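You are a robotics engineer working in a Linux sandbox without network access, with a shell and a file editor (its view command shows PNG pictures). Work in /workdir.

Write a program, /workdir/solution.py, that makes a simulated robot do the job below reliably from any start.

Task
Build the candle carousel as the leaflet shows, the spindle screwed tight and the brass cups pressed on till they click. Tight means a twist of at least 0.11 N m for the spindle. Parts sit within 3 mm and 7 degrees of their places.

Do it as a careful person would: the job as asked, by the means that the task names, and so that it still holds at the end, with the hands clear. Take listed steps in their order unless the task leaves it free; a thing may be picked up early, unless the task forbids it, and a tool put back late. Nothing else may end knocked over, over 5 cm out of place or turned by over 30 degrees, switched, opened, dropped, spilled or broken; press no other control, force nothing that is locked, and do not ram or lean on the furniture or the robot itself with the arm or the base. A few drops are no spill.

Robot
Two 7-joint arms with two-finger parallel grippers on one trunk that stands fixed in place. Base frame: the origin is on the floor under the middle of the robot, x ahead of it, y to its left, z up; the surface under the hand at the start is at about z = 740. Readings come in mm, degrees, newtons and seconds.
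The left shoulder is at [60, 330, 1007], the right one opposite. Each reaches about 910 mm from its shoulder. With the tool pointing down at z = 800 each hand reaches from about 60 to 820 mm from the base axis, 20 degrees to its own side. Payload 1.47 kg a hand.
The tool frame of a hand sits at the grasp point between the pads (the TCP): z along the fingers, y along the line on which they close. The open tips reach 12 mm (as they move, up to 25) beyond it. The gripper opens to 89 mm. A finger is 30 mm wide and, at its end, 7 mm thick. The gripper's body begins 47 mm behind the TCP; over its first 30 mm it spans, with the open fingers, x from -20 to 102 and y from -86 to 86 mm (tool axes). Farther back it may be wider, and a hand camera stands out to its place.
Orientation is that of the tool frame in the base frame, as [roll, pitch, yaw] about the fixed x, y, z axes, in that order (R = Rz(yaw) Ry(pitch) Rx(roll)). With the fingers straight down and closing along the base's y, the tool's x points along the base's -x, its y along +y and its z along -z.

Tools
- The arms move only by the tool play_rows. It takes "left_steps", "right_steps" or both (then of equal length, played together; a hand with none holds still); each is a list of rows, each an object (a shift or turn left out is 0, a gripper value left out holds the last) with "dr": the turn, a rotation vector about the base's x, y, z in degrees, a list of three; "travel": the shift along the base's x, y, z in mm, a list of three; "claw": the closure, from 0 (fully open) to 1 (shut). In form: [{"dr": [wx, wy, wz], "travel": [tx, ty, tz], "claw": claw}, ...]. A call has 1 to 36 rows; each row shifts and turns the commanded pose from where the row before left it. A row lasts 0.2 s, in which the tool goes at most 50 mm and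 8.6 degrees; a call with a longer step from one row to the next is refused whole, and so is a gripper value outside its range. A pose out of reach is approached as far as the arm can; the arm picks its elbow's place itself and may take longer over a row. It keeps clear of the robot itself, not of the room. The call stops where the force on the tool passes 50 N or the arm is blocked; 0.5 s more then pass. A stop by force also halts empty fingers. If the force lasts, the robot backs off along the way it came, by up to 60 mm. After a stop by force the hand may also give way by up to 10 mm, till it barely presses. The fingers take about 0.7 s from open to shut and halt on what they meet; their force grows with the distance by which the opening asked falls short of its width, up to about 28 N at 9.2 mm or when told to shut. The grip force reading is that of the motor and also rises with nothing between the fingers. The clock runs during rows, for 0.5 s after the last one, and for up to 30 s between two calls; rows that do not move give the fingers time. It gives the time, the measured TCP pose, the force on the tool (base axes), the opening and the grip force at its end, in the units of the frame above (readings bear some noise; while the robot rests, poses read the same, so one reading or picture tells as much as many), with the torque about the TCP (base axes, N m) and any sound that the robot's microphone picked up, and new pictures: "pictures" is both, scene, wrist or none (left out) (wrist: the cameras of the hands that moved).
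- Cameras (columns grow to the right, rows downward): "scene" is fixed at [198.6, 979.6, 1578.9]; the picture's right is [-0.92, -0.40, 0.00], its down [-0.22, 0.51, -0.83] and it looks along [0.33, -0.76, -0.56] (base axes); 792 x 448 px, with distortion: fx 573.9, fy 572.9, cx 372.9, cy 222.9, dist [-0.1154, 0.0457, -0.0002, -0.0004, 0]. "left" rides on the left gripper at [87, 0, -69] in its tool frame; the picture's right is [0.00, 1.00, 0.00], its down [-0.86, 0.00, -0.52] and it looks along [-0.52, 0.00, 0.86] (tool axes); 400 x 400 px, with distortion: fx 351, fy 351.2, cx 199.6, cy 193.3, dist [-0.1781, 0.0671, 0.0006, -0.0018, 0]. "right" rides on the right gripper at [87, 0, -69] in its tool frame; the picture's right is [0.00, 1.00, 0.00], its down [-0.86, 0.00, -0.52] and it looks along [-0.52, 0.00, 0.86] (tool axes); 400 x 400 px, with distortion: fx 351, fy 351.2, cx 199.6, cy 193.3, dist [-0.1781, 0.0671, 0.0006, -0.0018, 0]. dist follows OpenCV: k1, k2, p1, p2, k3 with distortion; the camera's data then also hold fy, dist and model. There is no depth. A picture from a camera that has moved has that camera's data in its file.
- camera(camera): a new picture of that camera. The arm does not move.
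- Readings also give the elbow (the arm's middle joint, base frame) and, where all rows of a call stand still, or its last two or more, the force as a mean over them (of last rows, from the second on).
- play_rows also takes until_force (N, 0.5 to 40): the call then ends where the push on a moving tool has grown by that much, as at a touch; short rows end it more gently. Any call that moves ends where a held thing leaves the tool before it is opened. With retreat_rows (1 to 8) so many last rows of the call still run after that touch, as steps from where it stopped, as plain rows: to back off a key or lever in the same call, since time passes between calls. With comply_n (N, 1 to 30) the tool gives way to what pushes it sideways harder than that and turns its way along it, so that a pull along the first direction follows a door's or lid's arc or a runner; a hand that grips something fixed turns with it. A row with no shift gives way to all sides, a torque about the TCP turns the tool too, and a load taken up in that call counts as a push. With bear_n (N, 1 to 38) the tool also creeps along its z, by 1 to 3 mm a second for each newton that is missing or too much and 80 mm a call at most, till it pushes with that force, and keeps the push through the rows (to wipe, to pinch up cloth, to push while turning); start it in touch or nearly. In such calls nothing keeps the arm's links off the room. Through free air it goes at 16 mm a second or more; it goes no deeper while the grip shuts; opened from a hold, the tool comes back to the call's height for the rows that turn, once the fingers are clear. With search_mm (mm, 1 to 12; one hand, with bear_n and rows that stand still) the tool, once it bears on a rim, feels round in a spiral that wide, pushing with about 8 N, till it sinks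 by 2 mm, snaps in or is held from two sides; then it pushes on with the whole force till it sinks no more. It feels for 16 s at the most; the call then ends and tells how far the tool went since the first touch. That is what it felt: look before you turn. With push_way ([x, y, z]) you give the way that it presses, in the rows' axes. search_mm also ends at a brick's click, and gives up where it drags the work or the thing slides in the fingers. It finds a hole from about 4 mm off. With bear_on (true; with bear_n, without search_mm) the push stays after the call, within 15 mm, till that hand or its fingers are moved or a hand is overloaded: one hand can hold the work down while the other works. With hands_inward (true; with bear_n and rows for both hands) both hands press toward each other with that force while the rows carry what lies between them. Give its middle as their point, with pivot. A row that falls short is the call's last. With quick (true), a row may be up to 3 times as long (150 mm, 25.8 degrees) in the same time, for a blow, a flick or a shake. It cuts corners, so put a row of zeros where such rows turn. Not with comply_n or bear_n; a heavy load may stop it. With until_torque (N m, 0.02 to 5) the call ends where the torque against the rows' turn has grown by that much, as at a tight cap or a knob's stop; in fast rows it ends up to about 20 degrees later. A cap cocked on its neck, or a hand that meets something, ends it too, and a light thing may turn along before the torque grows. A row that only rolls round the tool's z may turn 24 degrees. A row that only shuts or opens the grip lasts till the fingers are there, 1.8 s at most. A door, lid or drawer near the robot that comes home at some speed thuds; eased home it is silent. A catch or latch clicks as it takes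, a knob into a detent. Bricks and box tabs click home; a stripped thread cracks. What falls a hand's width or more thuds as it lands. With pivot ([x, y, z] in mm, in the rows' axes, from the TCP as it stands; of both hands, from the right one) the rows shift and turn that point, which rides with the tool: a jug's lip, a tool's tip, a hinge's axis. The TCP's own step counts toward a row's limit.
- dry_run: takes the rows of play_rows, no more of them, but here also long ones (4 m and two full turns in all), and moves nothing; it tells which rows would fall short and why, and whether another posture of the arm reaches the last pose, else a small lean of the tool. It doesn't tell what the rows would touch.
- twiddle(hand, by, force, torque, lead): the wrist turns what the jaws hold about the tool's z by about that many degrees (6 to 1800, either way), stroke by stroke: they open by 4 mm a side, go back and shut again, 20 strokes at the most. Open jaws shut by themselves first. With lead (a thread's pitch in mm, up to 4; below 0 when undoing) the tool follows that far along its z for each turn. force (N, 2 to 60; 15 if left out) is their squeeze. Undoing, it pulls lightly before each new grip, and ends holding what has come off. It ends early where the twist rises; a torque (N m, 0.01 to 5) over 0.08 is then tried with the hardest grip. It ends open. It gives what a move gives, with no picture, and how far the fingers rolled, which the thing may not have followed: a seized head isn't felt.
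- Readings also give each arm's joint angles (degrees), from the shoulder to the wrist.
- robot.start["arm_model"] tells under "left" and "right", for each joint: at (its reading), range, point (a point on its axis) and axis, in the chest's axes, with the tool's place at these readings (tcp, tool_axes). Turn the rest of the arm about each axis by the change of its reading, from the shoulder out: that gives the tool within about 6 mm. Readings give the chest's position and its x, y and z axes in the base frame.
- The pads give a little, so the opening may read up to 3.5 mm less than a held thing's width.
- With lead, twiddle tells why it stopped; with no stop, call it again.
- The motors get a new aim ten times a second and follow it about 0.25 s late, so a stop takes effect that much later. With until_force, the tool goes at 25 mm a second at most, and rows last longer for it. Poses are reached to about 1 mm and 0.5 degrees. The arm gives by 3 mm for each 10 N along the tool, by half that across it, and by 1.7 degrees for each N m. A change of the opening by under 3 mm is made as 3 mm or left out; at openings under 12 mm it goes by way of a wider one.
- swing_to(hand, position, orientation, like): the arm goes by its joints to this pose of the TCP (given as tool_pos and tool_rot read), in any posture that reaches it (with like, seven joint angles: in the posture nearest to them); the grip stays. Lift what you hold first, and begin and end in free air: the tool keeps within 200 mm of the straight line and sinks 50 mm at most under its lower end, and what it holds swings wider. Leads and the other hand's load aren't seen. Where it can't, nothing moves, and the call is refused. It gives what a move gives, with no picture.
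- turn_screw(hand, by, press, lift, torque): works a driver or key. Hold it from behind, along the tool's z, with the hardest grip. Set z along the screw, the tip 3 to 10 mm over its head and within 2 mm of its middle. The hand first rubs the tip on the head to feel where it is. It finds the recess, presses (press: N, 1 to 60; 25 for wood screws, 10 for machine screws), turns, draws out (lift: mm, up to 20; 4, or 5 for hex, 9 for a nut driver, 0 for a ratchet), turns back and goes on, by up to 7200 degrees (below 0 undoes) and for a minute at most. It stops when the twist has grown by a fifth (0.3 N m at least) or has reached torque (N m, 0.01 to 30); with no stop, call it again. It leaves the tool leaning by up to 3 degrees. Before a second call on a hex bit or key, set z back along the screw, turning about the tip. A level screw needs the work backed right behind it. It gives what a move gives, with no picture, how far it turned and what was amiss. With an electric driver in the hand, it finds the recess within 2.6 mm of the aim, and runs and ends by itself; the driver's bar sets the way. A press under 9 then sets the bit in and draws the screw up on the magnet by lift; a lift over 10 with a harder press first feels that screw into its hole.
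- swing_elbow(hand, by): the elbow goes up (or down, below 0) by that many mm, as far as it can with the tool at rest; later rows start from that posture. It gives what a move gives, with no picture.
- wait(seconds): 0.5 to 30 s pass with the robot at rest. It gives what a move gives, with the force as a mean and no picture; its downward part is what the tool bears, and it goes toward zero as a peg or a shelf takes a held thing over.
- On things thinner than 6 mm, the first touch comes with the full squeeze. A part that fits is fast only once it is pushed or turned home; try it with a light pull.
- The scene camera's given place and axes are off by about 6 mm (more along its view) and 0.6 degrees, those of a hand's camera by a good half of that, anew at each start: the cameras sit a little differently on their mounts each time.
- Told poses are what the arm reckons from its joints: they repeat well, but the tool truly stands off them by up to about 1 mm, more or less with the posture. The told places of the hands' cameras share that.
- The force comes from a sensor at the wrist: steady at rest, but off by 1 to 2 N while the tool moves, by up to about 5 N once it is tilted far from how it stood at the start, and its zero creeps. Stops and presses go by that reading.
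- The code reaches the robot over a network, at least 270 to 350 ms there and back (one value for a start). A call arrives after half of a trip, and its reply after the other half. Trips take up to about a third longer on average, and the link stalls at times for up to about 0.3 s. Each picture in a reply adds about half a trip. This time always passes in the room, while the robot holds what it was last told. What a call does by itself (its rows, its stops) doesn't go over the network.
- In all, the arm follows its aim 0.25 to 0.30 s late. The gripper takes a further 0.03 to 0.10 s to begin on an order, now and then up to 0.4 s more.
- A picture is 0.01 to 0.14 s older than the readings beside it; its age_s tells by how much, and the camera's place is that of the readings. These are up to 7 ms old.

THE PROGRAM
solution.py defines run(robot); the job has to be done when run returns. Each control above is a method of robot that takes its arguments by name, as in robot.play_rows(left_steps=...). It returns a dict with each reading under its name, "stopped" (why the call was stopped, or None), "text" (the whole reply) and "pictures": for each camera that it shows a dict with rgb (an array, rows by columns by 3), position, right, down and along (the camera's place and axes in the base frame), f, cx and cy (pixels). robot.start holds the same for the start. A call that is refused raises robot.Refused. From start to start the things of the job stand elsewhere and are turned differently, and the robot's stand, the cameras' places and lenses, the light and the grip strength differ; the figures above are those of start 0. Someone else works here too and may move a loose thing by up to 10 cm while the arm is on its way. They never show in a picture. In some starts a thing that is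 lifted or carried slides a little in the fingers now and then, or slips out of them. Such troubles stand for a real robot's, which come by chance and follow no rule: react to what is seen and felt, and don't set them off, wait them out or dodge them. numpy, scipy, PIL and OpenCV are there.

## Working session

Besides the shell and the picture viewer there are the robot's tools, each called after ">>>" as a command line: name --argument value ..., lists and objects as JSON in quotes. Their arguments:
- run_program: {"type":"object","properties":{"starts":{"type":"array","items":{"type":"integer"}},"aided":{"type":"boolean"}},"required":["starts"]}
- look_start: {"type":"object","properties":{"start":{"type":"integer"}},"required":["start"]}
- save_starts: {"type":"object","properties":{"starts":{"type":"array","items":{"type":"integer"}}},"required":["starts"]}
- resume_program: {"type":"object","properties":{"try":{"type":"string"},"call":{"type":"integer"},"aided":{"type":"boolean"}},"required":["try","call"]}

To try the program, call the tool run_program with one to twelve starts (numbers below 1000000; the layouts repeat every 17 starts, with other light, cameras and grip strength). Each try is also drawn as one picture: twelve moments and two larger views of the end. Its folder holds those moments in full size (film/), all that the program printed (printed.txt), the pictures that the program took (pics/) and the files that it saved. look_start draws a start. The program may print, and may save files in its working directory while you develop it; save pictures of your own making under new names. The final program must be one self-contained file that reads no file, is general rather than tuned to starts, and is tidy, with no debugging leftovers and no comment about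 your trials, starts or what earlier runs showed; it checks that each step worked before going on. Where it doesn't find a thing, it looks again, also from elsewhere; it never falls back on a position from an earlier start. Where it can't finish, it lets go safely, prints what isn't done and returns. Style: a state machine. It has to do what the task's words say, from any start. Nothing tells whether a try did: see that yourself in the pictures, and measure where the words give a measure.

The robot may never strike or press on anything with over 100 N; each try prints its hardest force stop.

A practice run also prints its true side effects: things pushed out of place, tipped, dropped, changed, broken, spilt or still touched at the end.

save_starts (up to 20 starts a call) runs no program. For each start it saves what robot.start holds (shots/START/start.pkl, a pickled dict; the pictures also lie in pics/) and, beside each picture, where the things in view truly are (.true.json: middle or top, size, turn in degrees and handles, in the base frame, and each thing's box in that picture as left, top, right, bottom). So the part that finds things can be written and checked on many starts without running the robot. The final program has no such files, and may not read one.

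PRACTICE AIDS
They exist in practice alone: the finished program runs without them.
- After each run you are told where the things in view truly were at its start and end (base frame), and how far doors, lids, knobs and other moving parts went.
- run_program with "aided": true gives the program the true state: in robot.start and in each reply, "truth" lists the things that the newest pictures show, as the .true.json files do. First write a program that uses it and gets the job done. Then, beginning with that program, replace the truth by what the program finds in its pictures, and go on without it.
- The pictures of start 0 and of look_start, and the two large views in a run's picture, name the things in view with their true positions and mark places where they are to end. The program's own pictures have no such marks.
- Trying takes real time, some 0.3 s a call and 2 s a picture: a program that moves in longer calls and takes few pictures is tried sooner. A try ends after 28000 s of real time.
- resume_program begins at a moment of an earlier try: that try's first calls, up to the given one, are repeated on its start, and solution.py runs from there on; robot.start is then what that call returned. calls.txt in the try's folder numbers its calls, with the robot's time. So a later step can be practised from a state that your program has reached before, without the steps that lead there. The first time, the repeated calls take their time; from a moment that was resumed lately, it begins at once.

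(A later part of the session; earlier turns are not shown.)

View /workdir/view/s0.png

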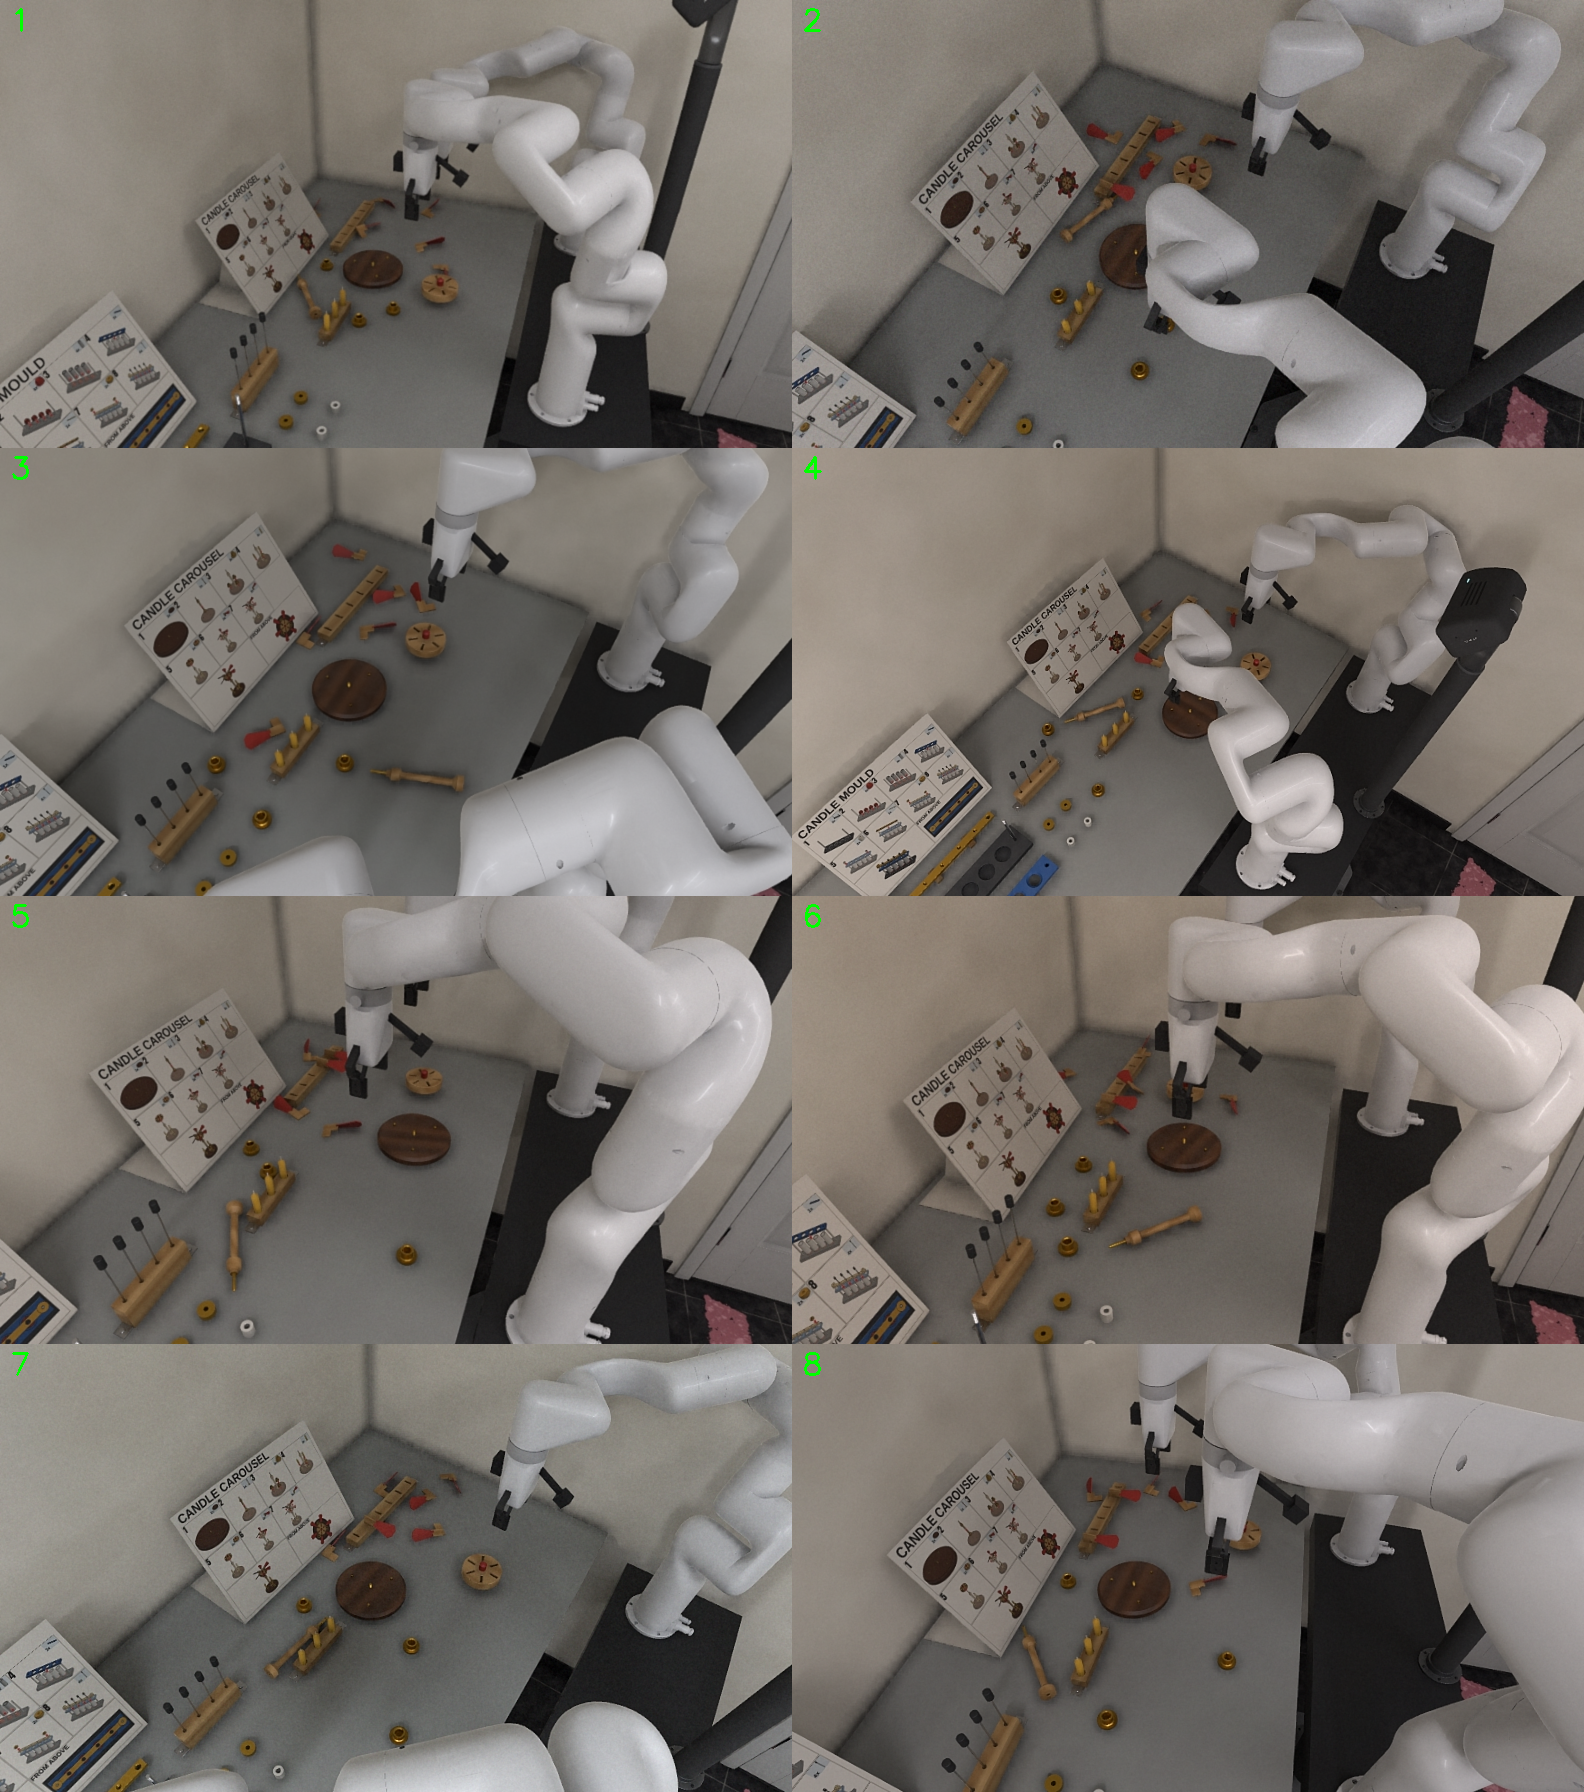

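```bash
mkdir -p /workdir/dev; cd /workdir/dev; cat > x_base.py <<'E'
import math, pickle, time
import numpy as np, cv2
from scipy.spatial.transform import Rotation as Rot

def unit(v):
    v=np.asarray(v,float); return v/np.linalg.norm(v)
def rpy(a): return Rot.from_euler('xyz',a,degrees=True).as_matrix()
def to_rpy(R): return Rot.from_matrix(R).as_euler('xyz',degrees=True)
def rv(v): return Rot.from_rotvec(np.asarray(v,float),degrees=True).as_matrix()
def to_rv(R): return Rot.from_matrix(R).as_rotvec(degrees=True)
DOWN=np.diag([-1.,1,-1])
CAM_P=np.array([87.,0,-69]); CAM_R=np.array([[0,1,0],[-0.855,0,-0.519],[-0.519,0,0.855]]).T
class Rig:
    def __init__(s,robot):
        s.r=robot; s.last=robot.start; s.log=[]; s.cmd={}
        for h in ('left','right'): s.cmd[h]=s.pose(h)
    def pose(s,h): return np.array(s.last[h+'_tool_pos'],float), rpy(s.last[h+'_tool_rot'])
    def call(s,name,**k):
        out=getattr(s.r,name)(**k)
        if 'left_tool_pos' in out: s.last=out
        return out
    def move(s,h,p,R=None,claw=None,step=45,astep=8,**k):
        p0,R0=s.pose(h); R=R0 if R is None else R
        d=np.asarray(p,float)-p0; w=to_rv(R@R0.T)
        n=max(1,int(math.ceil(max(np.linalg.norm(d)/step,np.linalg.norm(w)/astep))))
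        row={'travel':(d/n).tolist(),'dr':(w/n).tolist()}
        if claw is not None: row['claw']=claw
        while n>0:
            m=min(n,36); n-=m
            out=s.call('play_rows',**{h+'_steps':[row]*m},**k)
            if out['stopped']: print('stopped',out['stopped']); break
        return out
    def grip(s,h,mm,rows=1):
        return s.call('play_rows',**{h+'_steps':[{'claw':float(np.clip(1-mm/89,0,1))}]*rows})
    def snap(s,h,tag=''):
        out=s.r.camera(camera=h); pic=out['pictures'][h]
        rec=dict(tag=tag,cam=h,pic=pic,state={k:v for k,v in s.last.items() if k not in('pictures','text')},truth=out.get('truth'))
        s.log.append(rec); return pic
    def save(s,name='log.pkl'): pickle.dump(s.log,open(name,'wb'))
def look_pose(target,dist,az,tilt):
    R=rv([0,0,az])@rv([0,-tilt,0])@DOWN
    c=np.asarray(target,float)-R@CAM_R[:,2]*dist
    return c-R@CAM_P,R
E
cat > e1.py <<'E'
def run(robot):
    g=Rig(robot)
    print([a for a in dir(robot) if not a.startswith('_')])
    print(robot.start.get('truth'))
    g.move('right',[400,-330,1050],DOWN)
    for y in (180,85,-10):
        for z,x in ((925,935),(850,895)):
            p,R=look_pose([x,y,z],230,0,25)
            o=g.move('left',p,R); print(p,o['left_tool_pos'],o['left_joint angles'])
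            g.snap('left','leaf')
    print(o['text'])
    print(robot.dry_run(left_steps=[{'travel':[400,0,0]}]))
    g.move('left',[450,300,1000],DOWN)
    def orbit(h,t,tag,views):
        for d,az,tilt in views:
            p,R=look_pose(t,d,az,tilt)
            o=g.move(h,p,R); print(tag,p.round(),o[h+'_tool_pos'],o[h+'_joint angles'])
            g.snap(h,tag)
    V=[(230,0,0),(230,0,-31),(230,60,0),(230,120,0),(230,60,25),(230,0,25),(230,-60,25),(230,-60,0)]
    orbit('right',[587,17,760],'base',V)
    V=[(180,0,0),(190,0,-31),(180,60,0),(180,120,0),(190,60,20),(190,0,20),(190,-60,20),(180,-60,0)]
    orbit('right',[415,-67,750],'vane',V)
    orbit('right',[498,-165,750],'cup',V)
    V=[(210,0,0),(210,0,-31),(210,60,0),(210,120,0),(230,60,25),(230,0,25),(230,-60,25),(210,-60,0)]
    orbit('right',[476,-269,780],'hub',V)
    orbit('right',[698,-320,770],'rackvane',[(200,0,0),(220,60,10),(220,0,20),(220,-60,10)])
    g.move('right',[400,-330,1050],DOWN)
    orbit('left',[704,254,755],'spindle',[(260,0,0),(280,40,10),(280,-60,10)])
    orbit('left',[610,245,780],'candle',[(220,0,0),(220,0,30),(220,60,20),(220,-60,20)])
    g.snap('scene')
    g.save()
E
cat x_base.py e1.py > ../solution.py
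```

```text
(no output)
```

>>> run_program --starts '[0]' --aided true

```text
start 0: the program ran to its end; ended at 128 s after 103 calls; force stops 0; side effects: none; picture: runs/003_start0/film.png
truly, at the start (base frame, mm): carousel base middle [587.0, 17.0, 756.0], turned -89.0 degrees; beeswax candle middle [610.0, 295.0, 777.0], turned -90.0 degrees; beeswax candle middle [610.0, 245.0, 777.0], turned -90.0 degrees; beeswax candle middle [610.0, 195.0, 777.0], turned -90.0 degrees; rotor hub middle [476.0, -269.0, 772.0], turned -162.0 degrees; rotor vane middle [412.0, 49.0, 750.0], turned 97.0 degrees; rotor vane middle [418.0, -67.0, 750.0], turned 106.0 degrees; rotor vane middle [591.0, -140.0, 750.0], turned -179.0 degrees; rotor vane middle [576.0, -381.0, 750.0], turned 108.0 degrees; rotor vane middle [783.0, -262.0, 763.0], turned -164.0 degrees; rotor vane middle [698.0, -320.0, 767.0], turned -180.0 degrees; candle cup middle [498.0, -165.0, 752.0], turned -30.0 degrees; candle cup middle [659.0, 269.0, 752.0], turned -128.0 degrees; candle cup middle [729.0, 274.0, 752.0], turned 19.0 degrees; spindle middle [704.0, 254.0, 754.0], turned 98.0 degrees; wick pin middle [691.0, 441.0, 823.0], turned -90.0 degrees
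truly, at the end (base frame, mm): carousel base middle [587.0, 17.0, 756.0], turned -89.0 degrees; beeswax candle middle [610.0, 295.0, 777.0], turned -90.0 degrees; beeswax candle middle [610.0, 245.0, 777.0], turned -90.0 degrees; beeswax candle middle [610.0, 195.0, 777.0], turned -90.0 degrees; rotor hub middle [476.0, -269.0, 772.0], turned -162.0 degrees; rotor vane middle [412.0, 49.0, 750.0], turned 97.0 degrees; rotor vane middle [418.0, -67.0, 750.0], turned 106.0 degrees; rotor vane middle [591.0, -140.0, 750.0], turned -179.0 degrees; rotor vane middle [576.0, -381.0, 750.0], turned 108.0 degrees; rotor vane middle [783.0, -262.0, 763.0], turned -164.0 degrees; rotor vane middle [698.0, -320.0, 767.0], turned -180.0 degrees; candle cup middle [498.0, -165.0, 752.0], turned -30.0 degrees; candle cup middle [659.0, 269.0, 752.0], turned -128.0 degrees; candle cup middle [729.0, 274.0, 752.0], turned 19.0 degrees; spindle middle [704.0, 254.0, 754.0], turned 98.0 degrees; wick pin middle [691.0, 441.0, 823.0], turned -90.0 degrees
[423.7, -61.1, 837.1] [-25.0, 114.9, 118.1, 114.0, -91.9, 126.8, -136.2]
stopped stopped in row 2 (right hand): the arm was blocked (upper arm on something outside); the commanded pose is now the measured one
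hub [ 393. -269.  882.] [420.2, -64.3, 837.8] [-25.4, 116.8, 119.1, 116.0, -93.3, 128.1, -135.3]
stopped stopped in row 2 (right hand): the arm was blocked (upper arm on something outside); the commanded pose is now the measured one
hub [ 434. -197.  882.] [418.9, -54.7, 839.5] [-25.0, 114.9, 117.9, 115.9, -92.8, 125.9, -132.0]
stopped stopped in row 3 (right hand): the arm was blocked (upper arm on something outside); the commanded pose is now the measured one
hub [ 465. -250.  891.] [419.1, -60.0, 840.5] [-26.6, 114.4, 117.3, 116.8, -92.0, 125.1, -128.9]
stopped stopped in row 2 (right hand): the arm was blocked; the commanded pose is now the measured one
rackvane [ 681. -320.  872.] [418.8, -58.7, 839.8] [-25.0, 117.1, 119.5, 116.6, -93.8, 127.6, -128.8]
stopped stopped in row 2 (right hand): the arm was blocked (upper arm on something outside); the commanded pose is now the measured one
rackvane [ 674. -361.  883.] [424.2, -51.5, 841.4] [-24.9, 114.5, 118.0, 115.1, -92.8, 124.9, -130.5]
stopped stopped in row 2 (right hand): the arm was blocked (upper arm on something outside); the commanded pose is now the measured one
rackvane [ 632. -320.  873.] [427.7, -55.1, 842.3] [-24.9, 116.1, 119.3, 115.7, -94.4, 126.1, -130.4]
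stopped stopped in row 3 (right hand): the arm was blocked (upper arm on something outside); the commanded pose is now the measured one
rackvane [ 674. -279.  883.] [435.1, -59.5, 844.2] [-26.4, 114.3, 118.2, 115.2, -93.5, 124.5, -128.5]
stopped stopped in row 2 (right hand): the arm was blocked (upper arm on something outside); the commanded pose is now the measured one
spindle [656. 254. 908.] [655.6, 253.4, 908.3] [138.1, -76.9, -81.5, 83.4, -77.8, 99.8, -136.6]
spindle [637. 198. 913.] [637.8, 199.2, 912.8] [139.7, -71.6, -84.0, 93.7, -81.7, 95.3, -85.7]
spindle [660. 329. 913.] [654.7, 299.1, 913.0] [126.3, -88.0, -72.0, 95.0, -87.1, 97.9, -175.1]
candle [583. 245. 899.] [582.4, 245.7, 899.1] [128.4, -84.7, -73.8, 103.4, -81.0, 104.3, -126.7]
candle [527. 245. 870.] [526.6, 244.2, 868.7] [104.8, -92.1, -78.5, 143.4, -109.4, 87.0, -112.7]
candle [577. 188. 883.] [577.7, 187.4, 882.1] [141.4, -82.6, -77.3, 107.1, -95.5, 112.3, -54.5]
candle [577. 302. 883.] [576.5, 288.3, 882.8] [107.1, -96.5, -74.5, 122.1, -89.1, 86.7, -175.3]
```

```bash
cd /workdir; ls runs/003_start0 runs/003_start0/film; head -c 9000 runs/003_start0/printed.txt | cut -c1-600; head -20 runs/003_start0/calls.txt | cut -c1-250
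```

```text
runs/003_start0:
calls.txt
film
film.png
log.pkl
pics
printed.txt
solution.py

runs/003_start0/film:
00_0s.png
01_12s.png
02_23s.png
03_33s.png
04_44s.png
05_55s.png
06_73s.png
07_86s.png
08_98s.png
09_109s.png
10_123s.png
11_128s.png
['Refused', 'start']
[{'name': 'carousel base', 'centre': [587.0, 17.0, 756.0], 'size': [170.0, 170.0, 33.0], 'yaw': -89.0, 'tilt': 0, 'foot_top_z': [740.0, 773.0]}, {'name': 'beeswax candle', 'centre': [610.0, 295.0, 777.0], 'size': [14.0, 14.0, 65.0], 'yaw': -90.0, 'tilt': 0, 'foot_top_z': [745.0, 810.0]}, {'name': 'beeswax candle', 'centre': [610.0, 245.0, 777.0], 'size': [14.0, 14.0, 65.0], 'yaw': -90.0, 'tilt': 0, 'foot_top_z': [745.0, 810.0]}, {'name': 'beeswax candle', 'centre': [610.0, 195.0, 777.0], 'size': [14.0, 14.0, 65.0], 'yaw': -90.0, 'tilt': 0, 'foot_top_z': [745.0, 810.0]}, {'name': 'rotor hub', '
stopped stopped in row 3 (right hand): the arm was blocked (forearm on something outside); the commanded pose is now the measured one
[ 851.71559582  180.         1027.01003588] [815.0, 183.7, 1028.7] [175.5, -62.6, -114.2, 33.1, -65.3, 80.0, -154.1]
[811.71559582 180.         952.01003588] [811.7, 179.5, 953.6] [162.5, -62.1, -113.6, 58.4, -69.5, 66.3, -142.3]
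[ 851.71559582   85.         1027.01003588] [826.8, 144.3, 979.9] [175.9, -71.2, -99.1, 35.9, -84.7, 78.8, -147.8]
[811.71559582  85.         952.01003588] [816.1, 108.0, 962.7] [175.3, -75.7, -88.7, 41.9, -96.8, 81.4, -142.3]
[ 851.71559582  -10.         1027.01003588] [816.1, 106.7, 962.8] [175.8, -75.7, -88.8, 41.4, -96.8, 81.4, -142.4]
[811.71559582 -10.         952.01003588] [814.5, 102.5, 962.9] [175.2, -75.7, -88.7, 42.8, -96.7, 81.0, -141.4]
t: 13.7
left_tool_pos: [814.5, 102.5, 962.9]
left_tool_rot: [-179.5, 25.6, -179.9]
left_contact_force: [0.0, 0.2, 0.2]
left_ft_torque: [-0.03, 0.0, -0.03]
left_opening: 88.9
left_grip_force: 0.0
left_joint angles: [175.2, -75.7, -88.7, 42.8, -96.7, 81.0, -141.4]
left_elbow: [347.0, 302.0, 1080.9]
left hand out of reach, approached as far as the arm can: row 1 (row 1: joint 1 at its end (1 is at the shoulder); short by 35.0 mm and 0.0 degrees)
right_tool_pos: [383.4, -150.1, 1072.7]
right_tool_rot: [-180.0, 0.0, 180.0]
right_contact_force: [0.0, -0.2, 0.0]
right_ft_torque: [0.03, -0.01, 0.0]
right_opening: 88.9
right_grip_force: 0.0
right_joint angles: [47.0, -21.9, -14.6, 120.5, -5.4, 80.9, -145.7]
right_elbow: [26.9, -385.1, 1298.0]
left joints allow a turn about the tool's z of: [30.0, -310.0]
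the right forearm leant on something, up to 6 N
chest position: [-0.1, 0.0, 1007.0]
chest axes: [[1.0, 0.0, 0.0], [0.0, 1.0, -0.0002], [0.0, 0.0002, 1.0]]
stops so far: 1
{'stopped': None, 'text': 'left hand would fall short: row 1 (row 1: joint 1 at its end (1 is at the shoulder); short by 399.0 mm and 0.0 degrees; no clear posture reaches the last pose from here)', 'left hand would fall short': 'row 1 (row 1: joint 1 at its end (1 is at the shoulder); short by 399.0 mm and 0.0 degrees; no clear posture reaches the last pose from here)', 'truth': [{'name': 'carousel base', 'centre': [587.0, 17.0, 756.0], 'size': [170.0, 170.0, 33.0], 'yaw': -89.0, 'tilt': 0, 'foot_top_z': [740.0, 773.0]}, {'name': 'beeswax candle', 'centre': [610.0, 295.0, 777.0], 'size': [14.
base [555.  17. 888.] [555.1, 17.6, 889.3] [44.8, 30.6, -12.4, 88.9, 7.2, 61.3, -149.3]
base [625.  17. 886.] [595.3, 16.6, 886.3] [32.0, 59.7, -7.1, 38.0, 14.3, 98.3, -152.4]
base [571. -11. 888.] [569.9, -10.3, 887.7] [-17.7, 63.4, 81.7, 85.7, -62.5, 84.5, -175.4]
base [603. -11. 888.] [572.5, -10.9, 887.7] [-16.2, 85.1, 103.9, 83.9, -86.4, 104.4, -175.3]
stopped stopped in row 4 (right hand): the arm was blocked (upper arm on something outside); the commanded pose is now the measured one
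base [545. -55. 862.] [561.5, -13.2, 875.5] [-25.8, 89.7, 104.2, 98.0, -89.6, 95.1, -170.4]
stopped stopped in row 6 (right hand): the arm was blocked; the commanded pose is now the measured one
base [504.  17. 862.] [533.9, 4.4, 868.4] [-28.1, 89.4, 102.1, 109.5, -97.5, 91.6, -137.1]
base [545.  89. 862.] [547.5, 86.3, 862.2] [14.4, 80.5, 92.7, 63.3, -100.9, 114.9, -46.6]
base [571.  45. 888.] [570.6, 45.7, 887.6] [-4.9, 87.8, 107.7, 74.4, -92.8, 107.5, -50.5]
stopped stopped in row 7 (right hand): the arm was blocked (upper arm on something outside); the commanded pose is now the measured one
vane [409. -67. 835.] [460.4, -26.6, 853.1] [-25.1, 101.8, 111.1, 112.4, -93.6, 113.6, -76.1]
vane [453. -67. 836.] [453.8, -67.2, 836.1] [-24.0, 99.8, 106.9, 89.9, -68.7, 118.0, -104.8]
stopped stopped in row 5 (right hand): the arm was blocked (upper arm on something outside); the commanded pose is now the measured one
vane [412. -73. 835.] [436.6, -67.1, 836.1] [-27.1, 97.8, 105.9, 102.4, -74.5, 115.6, -121.8]
stopped stopped in row 7 (right hand): the arm was blocked (upper arm on something outside); the commanded pose is now the measured one
vane [418. -73. 835.] [426.5, -63.7, 833.7] [-25.6, 103.1, 110.0, 108.9, -83.7, 121.1, -153.0]
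stopped stopped in row 2 (right hand): the arm was blocked (upper arm on something outside); the commanded pose is now the measured one
vane [ 394. -104.  834.] [423.4, -62.1, 833.2] [-24.7, 108.3, 113.5, 111.0, -87.9, 124.7, -152.4]
stopped stopped in row 3 (right hand): the arm was blocked (upper arm on something outside); the commanded pose is now the measured one
vane [372. -67. 834.] [419.8, -60.3, 832.7] [-26.5, 107.5, 112.1, 113.7, -87.9, 122.1, -148.1]
stopped stopped in row 2 (rig
1 1.3 s play_rows
2 4.6 s play_rows
3 5.0 s camera
4 6.4 s play_rows
5 6.8 s camera
6 8.7 s play_rows
7 9.0 s camera
8 10.4 s play_rows
9 10.8 s camera
10 12.1 s play_rows
11 12.4 s camera
12 13.7 s play_rows
13 14.0 s camera
14 14.5 s dry_run
15 17.4 s play_rows
16 20.5 s play_rows
17 20.9 s camera
18 22.5 s play_rows
19 22.9 s camera
20 26.4 s play_rows
```

View /workdir/runs/003_start0/film.png

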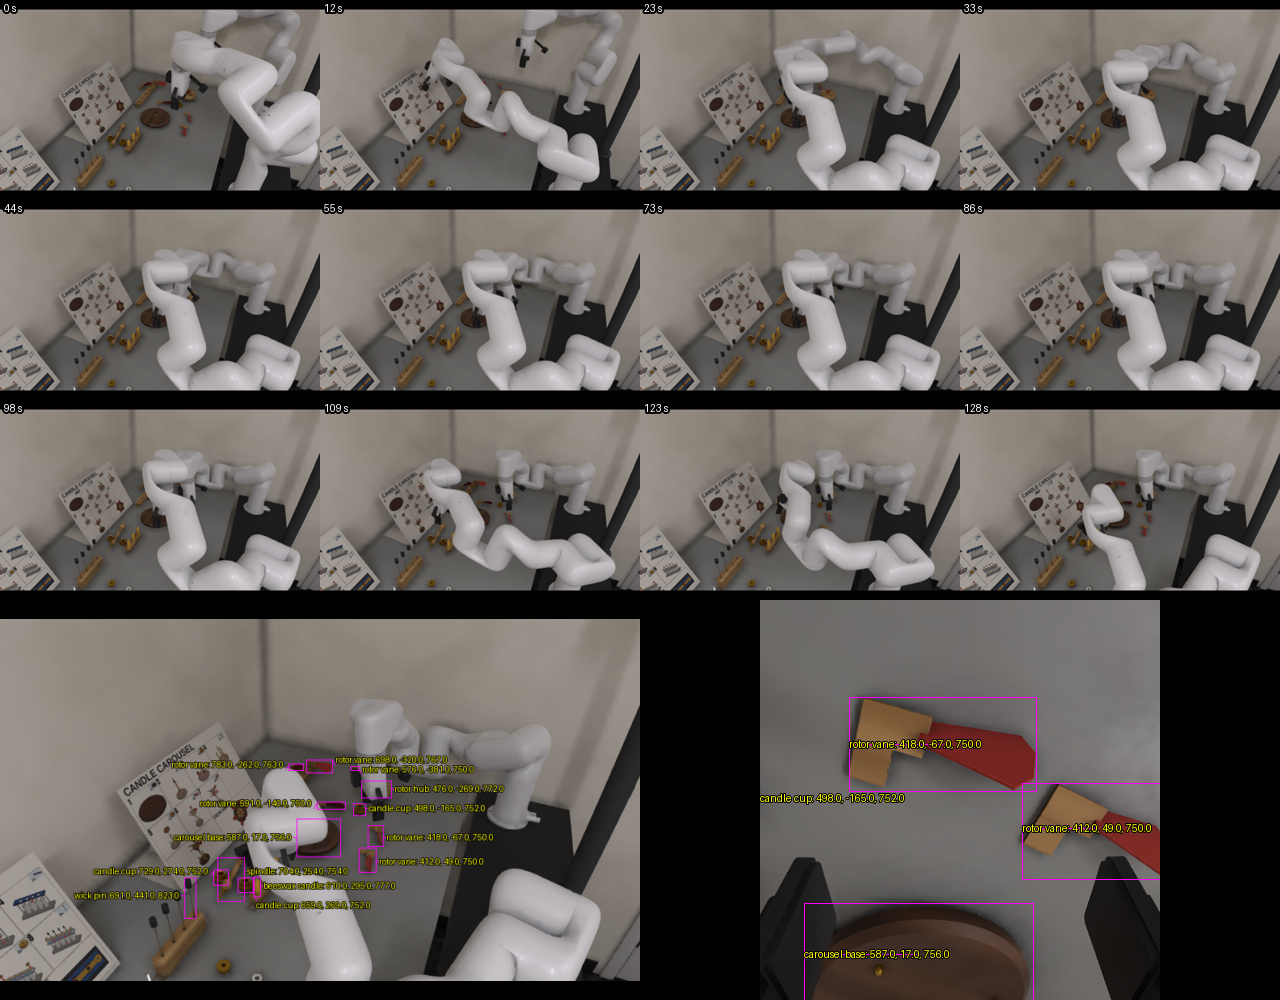

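```bash
cd /workdir; cat > dev/tools.py <<'E'
import pickle,cv2,numpy as np,json
def K(p): return np.array([[p['f'],0,p['cx']],[0,p.get('fy',p['f']),p['cy']],[0,0,1.]])
def Rc(p): return np.array([p['right'],p['down'],p['along']],float).T
def ray(p,uv):
    n=cv2.undistortPoints(np.array(uv,float).reshape(-1,1,2),K(p),np.array(p['dist'],float)).reshape(-1,2)
    return np.c_[n,np.ones(len(n))]@Rc(p).T
def onz(p,uv,z):
    r=ray(p,uv); c=np.array(p['position'],float); return c+r*((z-c[2])/r[:,2])[:,None]
def proj(p,X):
    X=(np.array(X,float).reshape(-1,3)-np.array(p['position']))@Rc(p)
    return cv2.projectPoints(X,np.zeros(3),np.zeros(3),K(p),np.array(p['dist'],float))[0].reshape(-1,2)
def sheet(ims,name,cols=4,scale=1,flip=True,labels=None,gain=1.0):
    out=[]
    for i,im in enumerate(ims):
        im=im[:,:,::-1]
        if flip: im=im[::-1,::-1]
        im=np.clip(im.astype(float)*gain,0,255).astype(np.uint8)
        im=cv2.resize(im,None,fx=scale,fy=scale,interpolation=cv2.INTER_CUBIC)
        cv2.putText(im,str(labels[i] if labels else i),(5,18),0,0.6,(0,255,0),1); out.append(im)
    while len(out)%cols: out.append(np.zeros_like(out[0]))
    cv2.imwrite('/workdir/view/'+name,np.vstack([np.hstack(out[i:i+cols]) for i in range(0,len(out),cols)]))
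def topview(p,z=740,x0=100,x1=1200,y0=-800,y1=900,s=2.0):
    xs=np.arange(x1,x0,-s); ys=np.arange(y1,y0,-s)
    X,Y=np.meshgrid(xs,ys,indexing='ij'); P=np.stack([X,Y,np.full_like(X,z)],-1).reshape(-1,3)
    uv=proj(p,P).astype(np.float32).reshape(len(xs),len(ys),2)
    im=cv2.remap(p['rgb'][:,:,::-1],uv[...,0],uv[...,1],cv2.INTER_LINEAR)
    for x in range(int(x0//100+1)*100,x1,100):
        r=int((x1-x)/s); im[r,::4]=(0,255,0); cv2.putText(im,str(x),(0,r),0,0.35,(0,255,0))
    for y in range(int(y0//100+1)*100,y1,100):
        c=int((y1-y)/s); im[::4,c]=(0,255,0); cv2.putText(im,str(y),(c,10),0,0.35,(0,255,0))
    return im
E
cd dev; python3 - <<'E'
from tools import *
L=pickle.load(open('../runs/003_start0/log.pkl','rb'))
sheet([L[i]['pic']['rgb'] for i in (0,1,2,3)],'a.png',2,2,gain=1.4)
ims=[topview(pickle.load(open(f'../shots/{i}/start.pkl','rb'))['pictures']['scene']) for i in (0,2,3,4,7,10)]
cv2.imwrite('../view/b.png',np.vstack([np.hstack(ims[i:i+2]) for i in (0,2,4)]))
E
```

```text
(no output)
```

View /workdir/view/a.png

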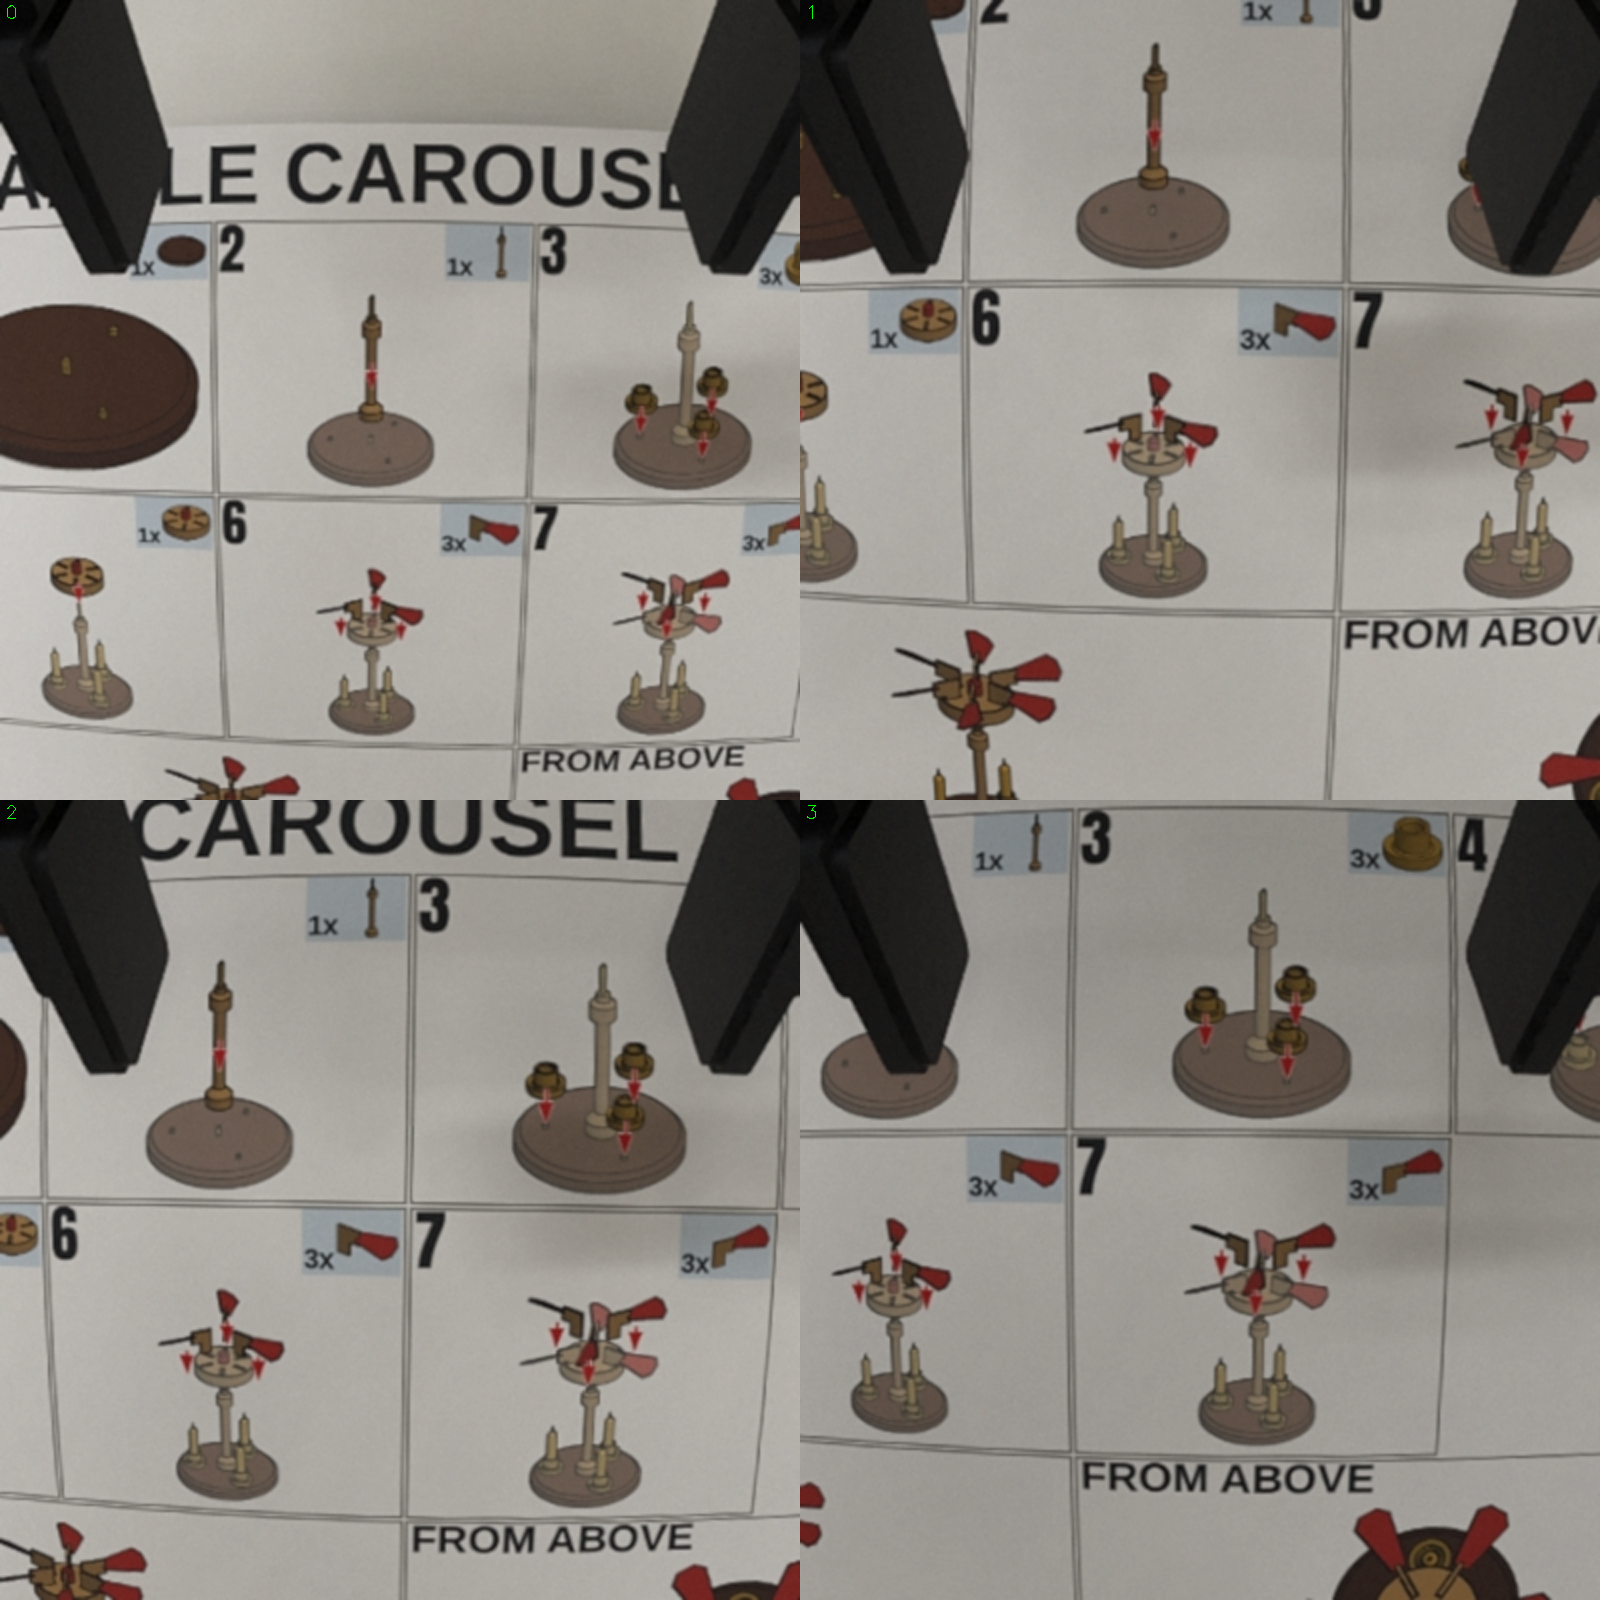

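View /workdir/view/b.png

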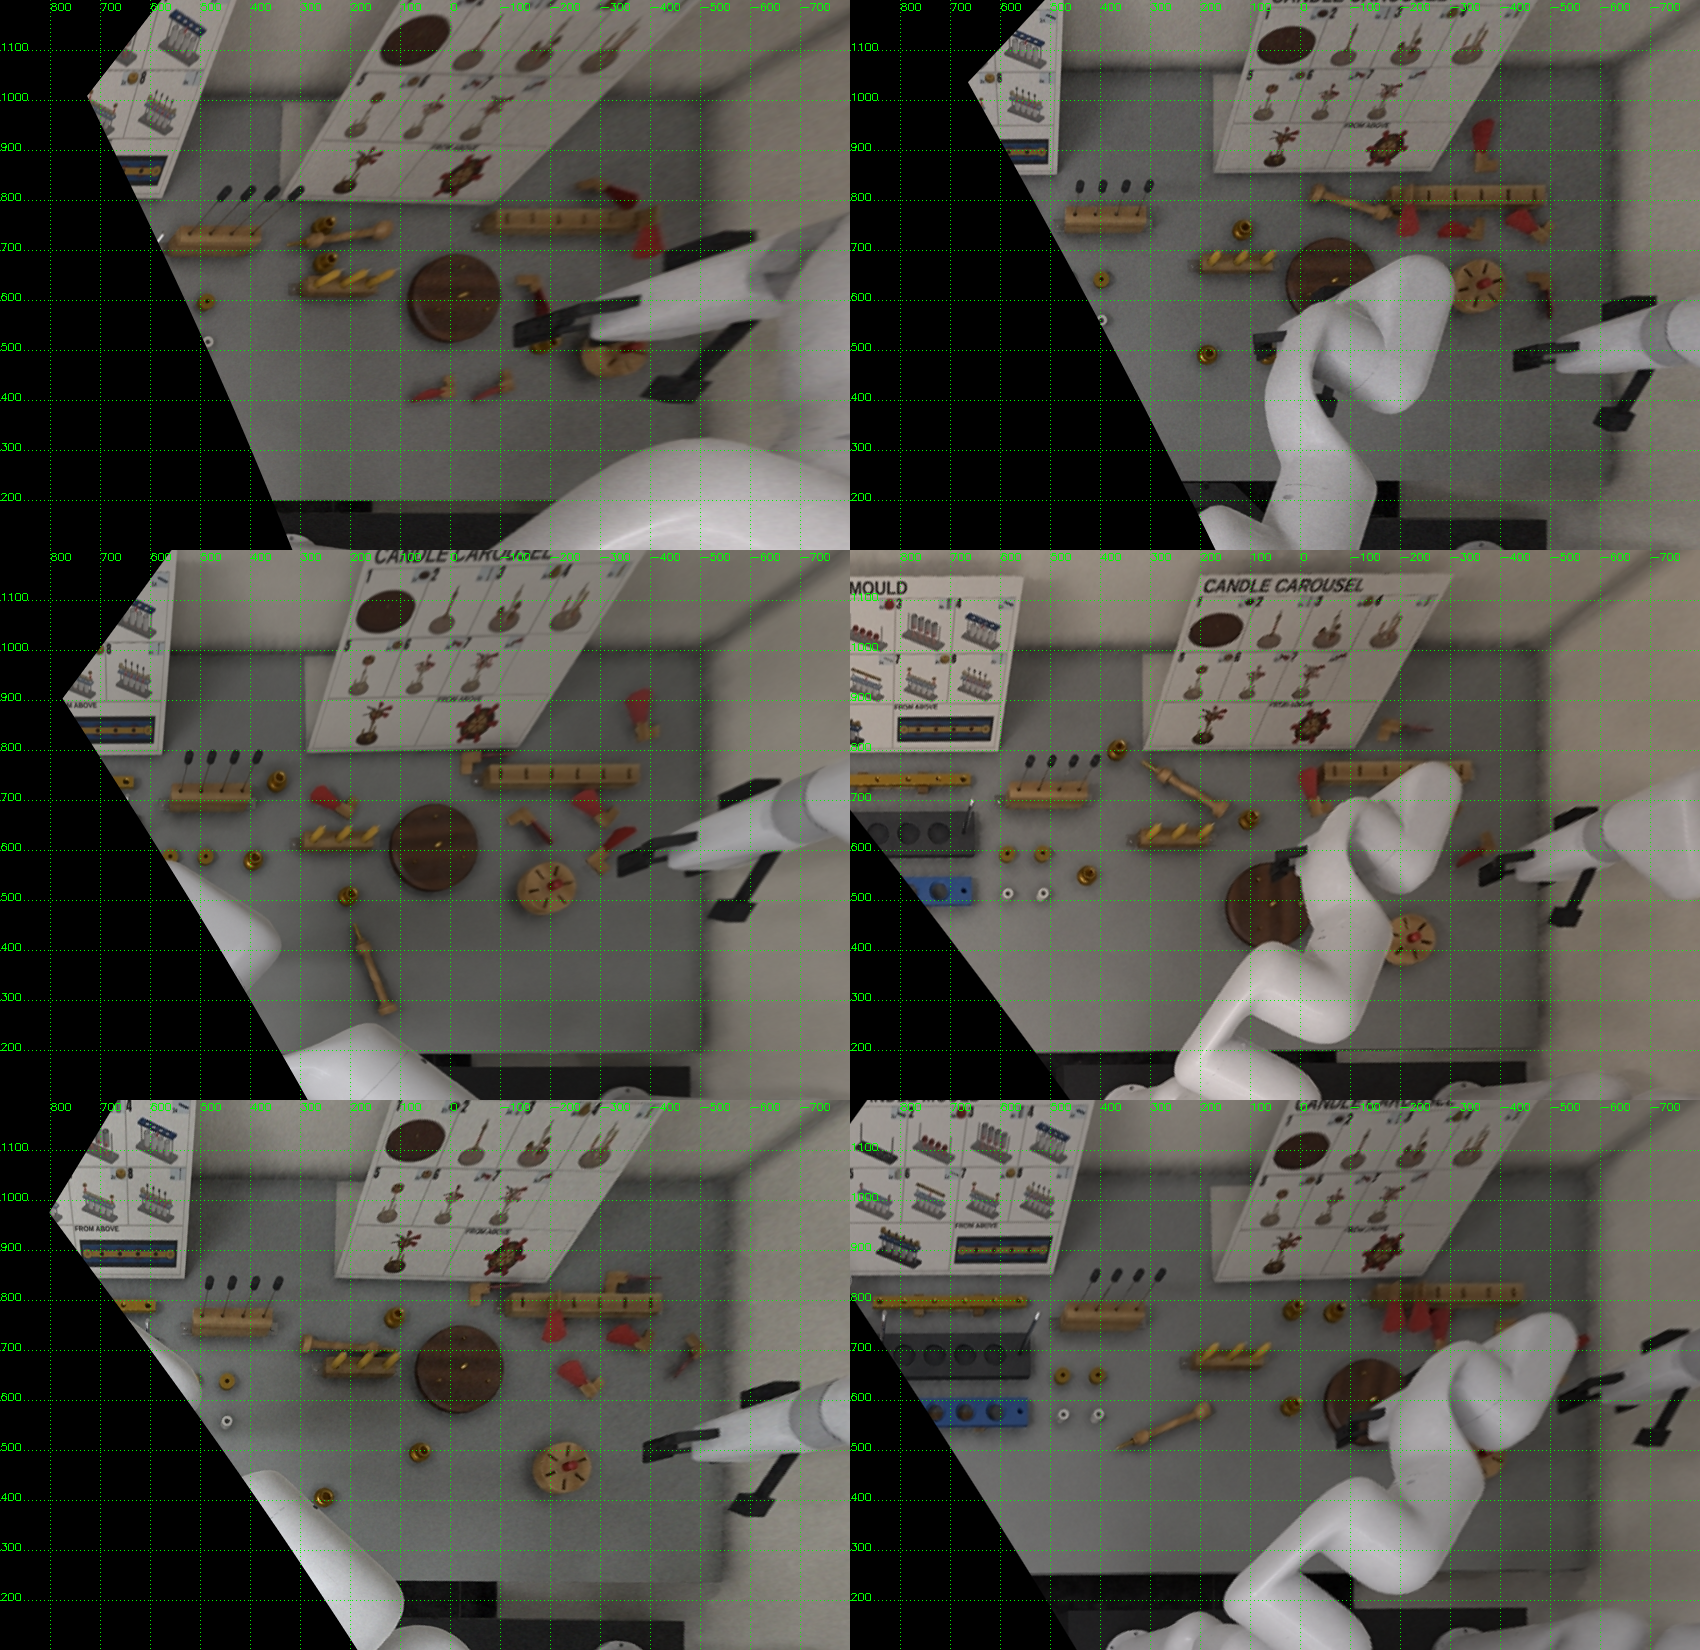

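```bash
cd /workdir/dev; python3 - <<'E'
from tools import *
L=pickle.load(open('../runs/003_start0/log.pkl','rb'))
print([(i,l['tag']) for i,l in enumerate(L)])
idx=[6,7,12,14,15,17,42,43,44,45,46,47]
sheet([L[i]['pic']['rgb'] for i in idx],'a.png',4,1.1,gain=1.4,labels=idx)
E
```

```text
[(0, 'leaf'), (1, 'leaf'), (2, 'leaf'), (3, 'leaf'), (4, 'leaf'), (5, 'leaf'), (6, 'base'), (7, 'base'), (8, 'base'), (9, 'base'), (10, 'base'), (11, 'base'), (12, 'base'), (13, 'base'), (14, 'vane'), (15, 'vane'), (16, 'vane'), (17, 'vane'), (18, 'vane'), (19, 'vane'), (20, 'vane'), (21, 'vane'), (22, 'cup'), (23, 'cup'), (24, 'cup'), (25, 'cup'), (26, 'cup'), (27, 'cup'), (28, 'cup'), (29, 'cup'), (30, 'hub'), (31, 'hub'), (32, 'hub'), (33, 'hub'), (34, 'hub'), (35, 'hub'), (36, 'hub'), (37, 'hub'), (38, 'rackvane'), (39, 'rackvane'), (40, 'rackvane'), (41, 'rackvane'), (42, 'spindle'), (43, 'spindle'), (44, 'spindle'), (45, 'candle'), (46, 'candle'), (47, 'candle'), (48, 'candle'), (49, '')]
```

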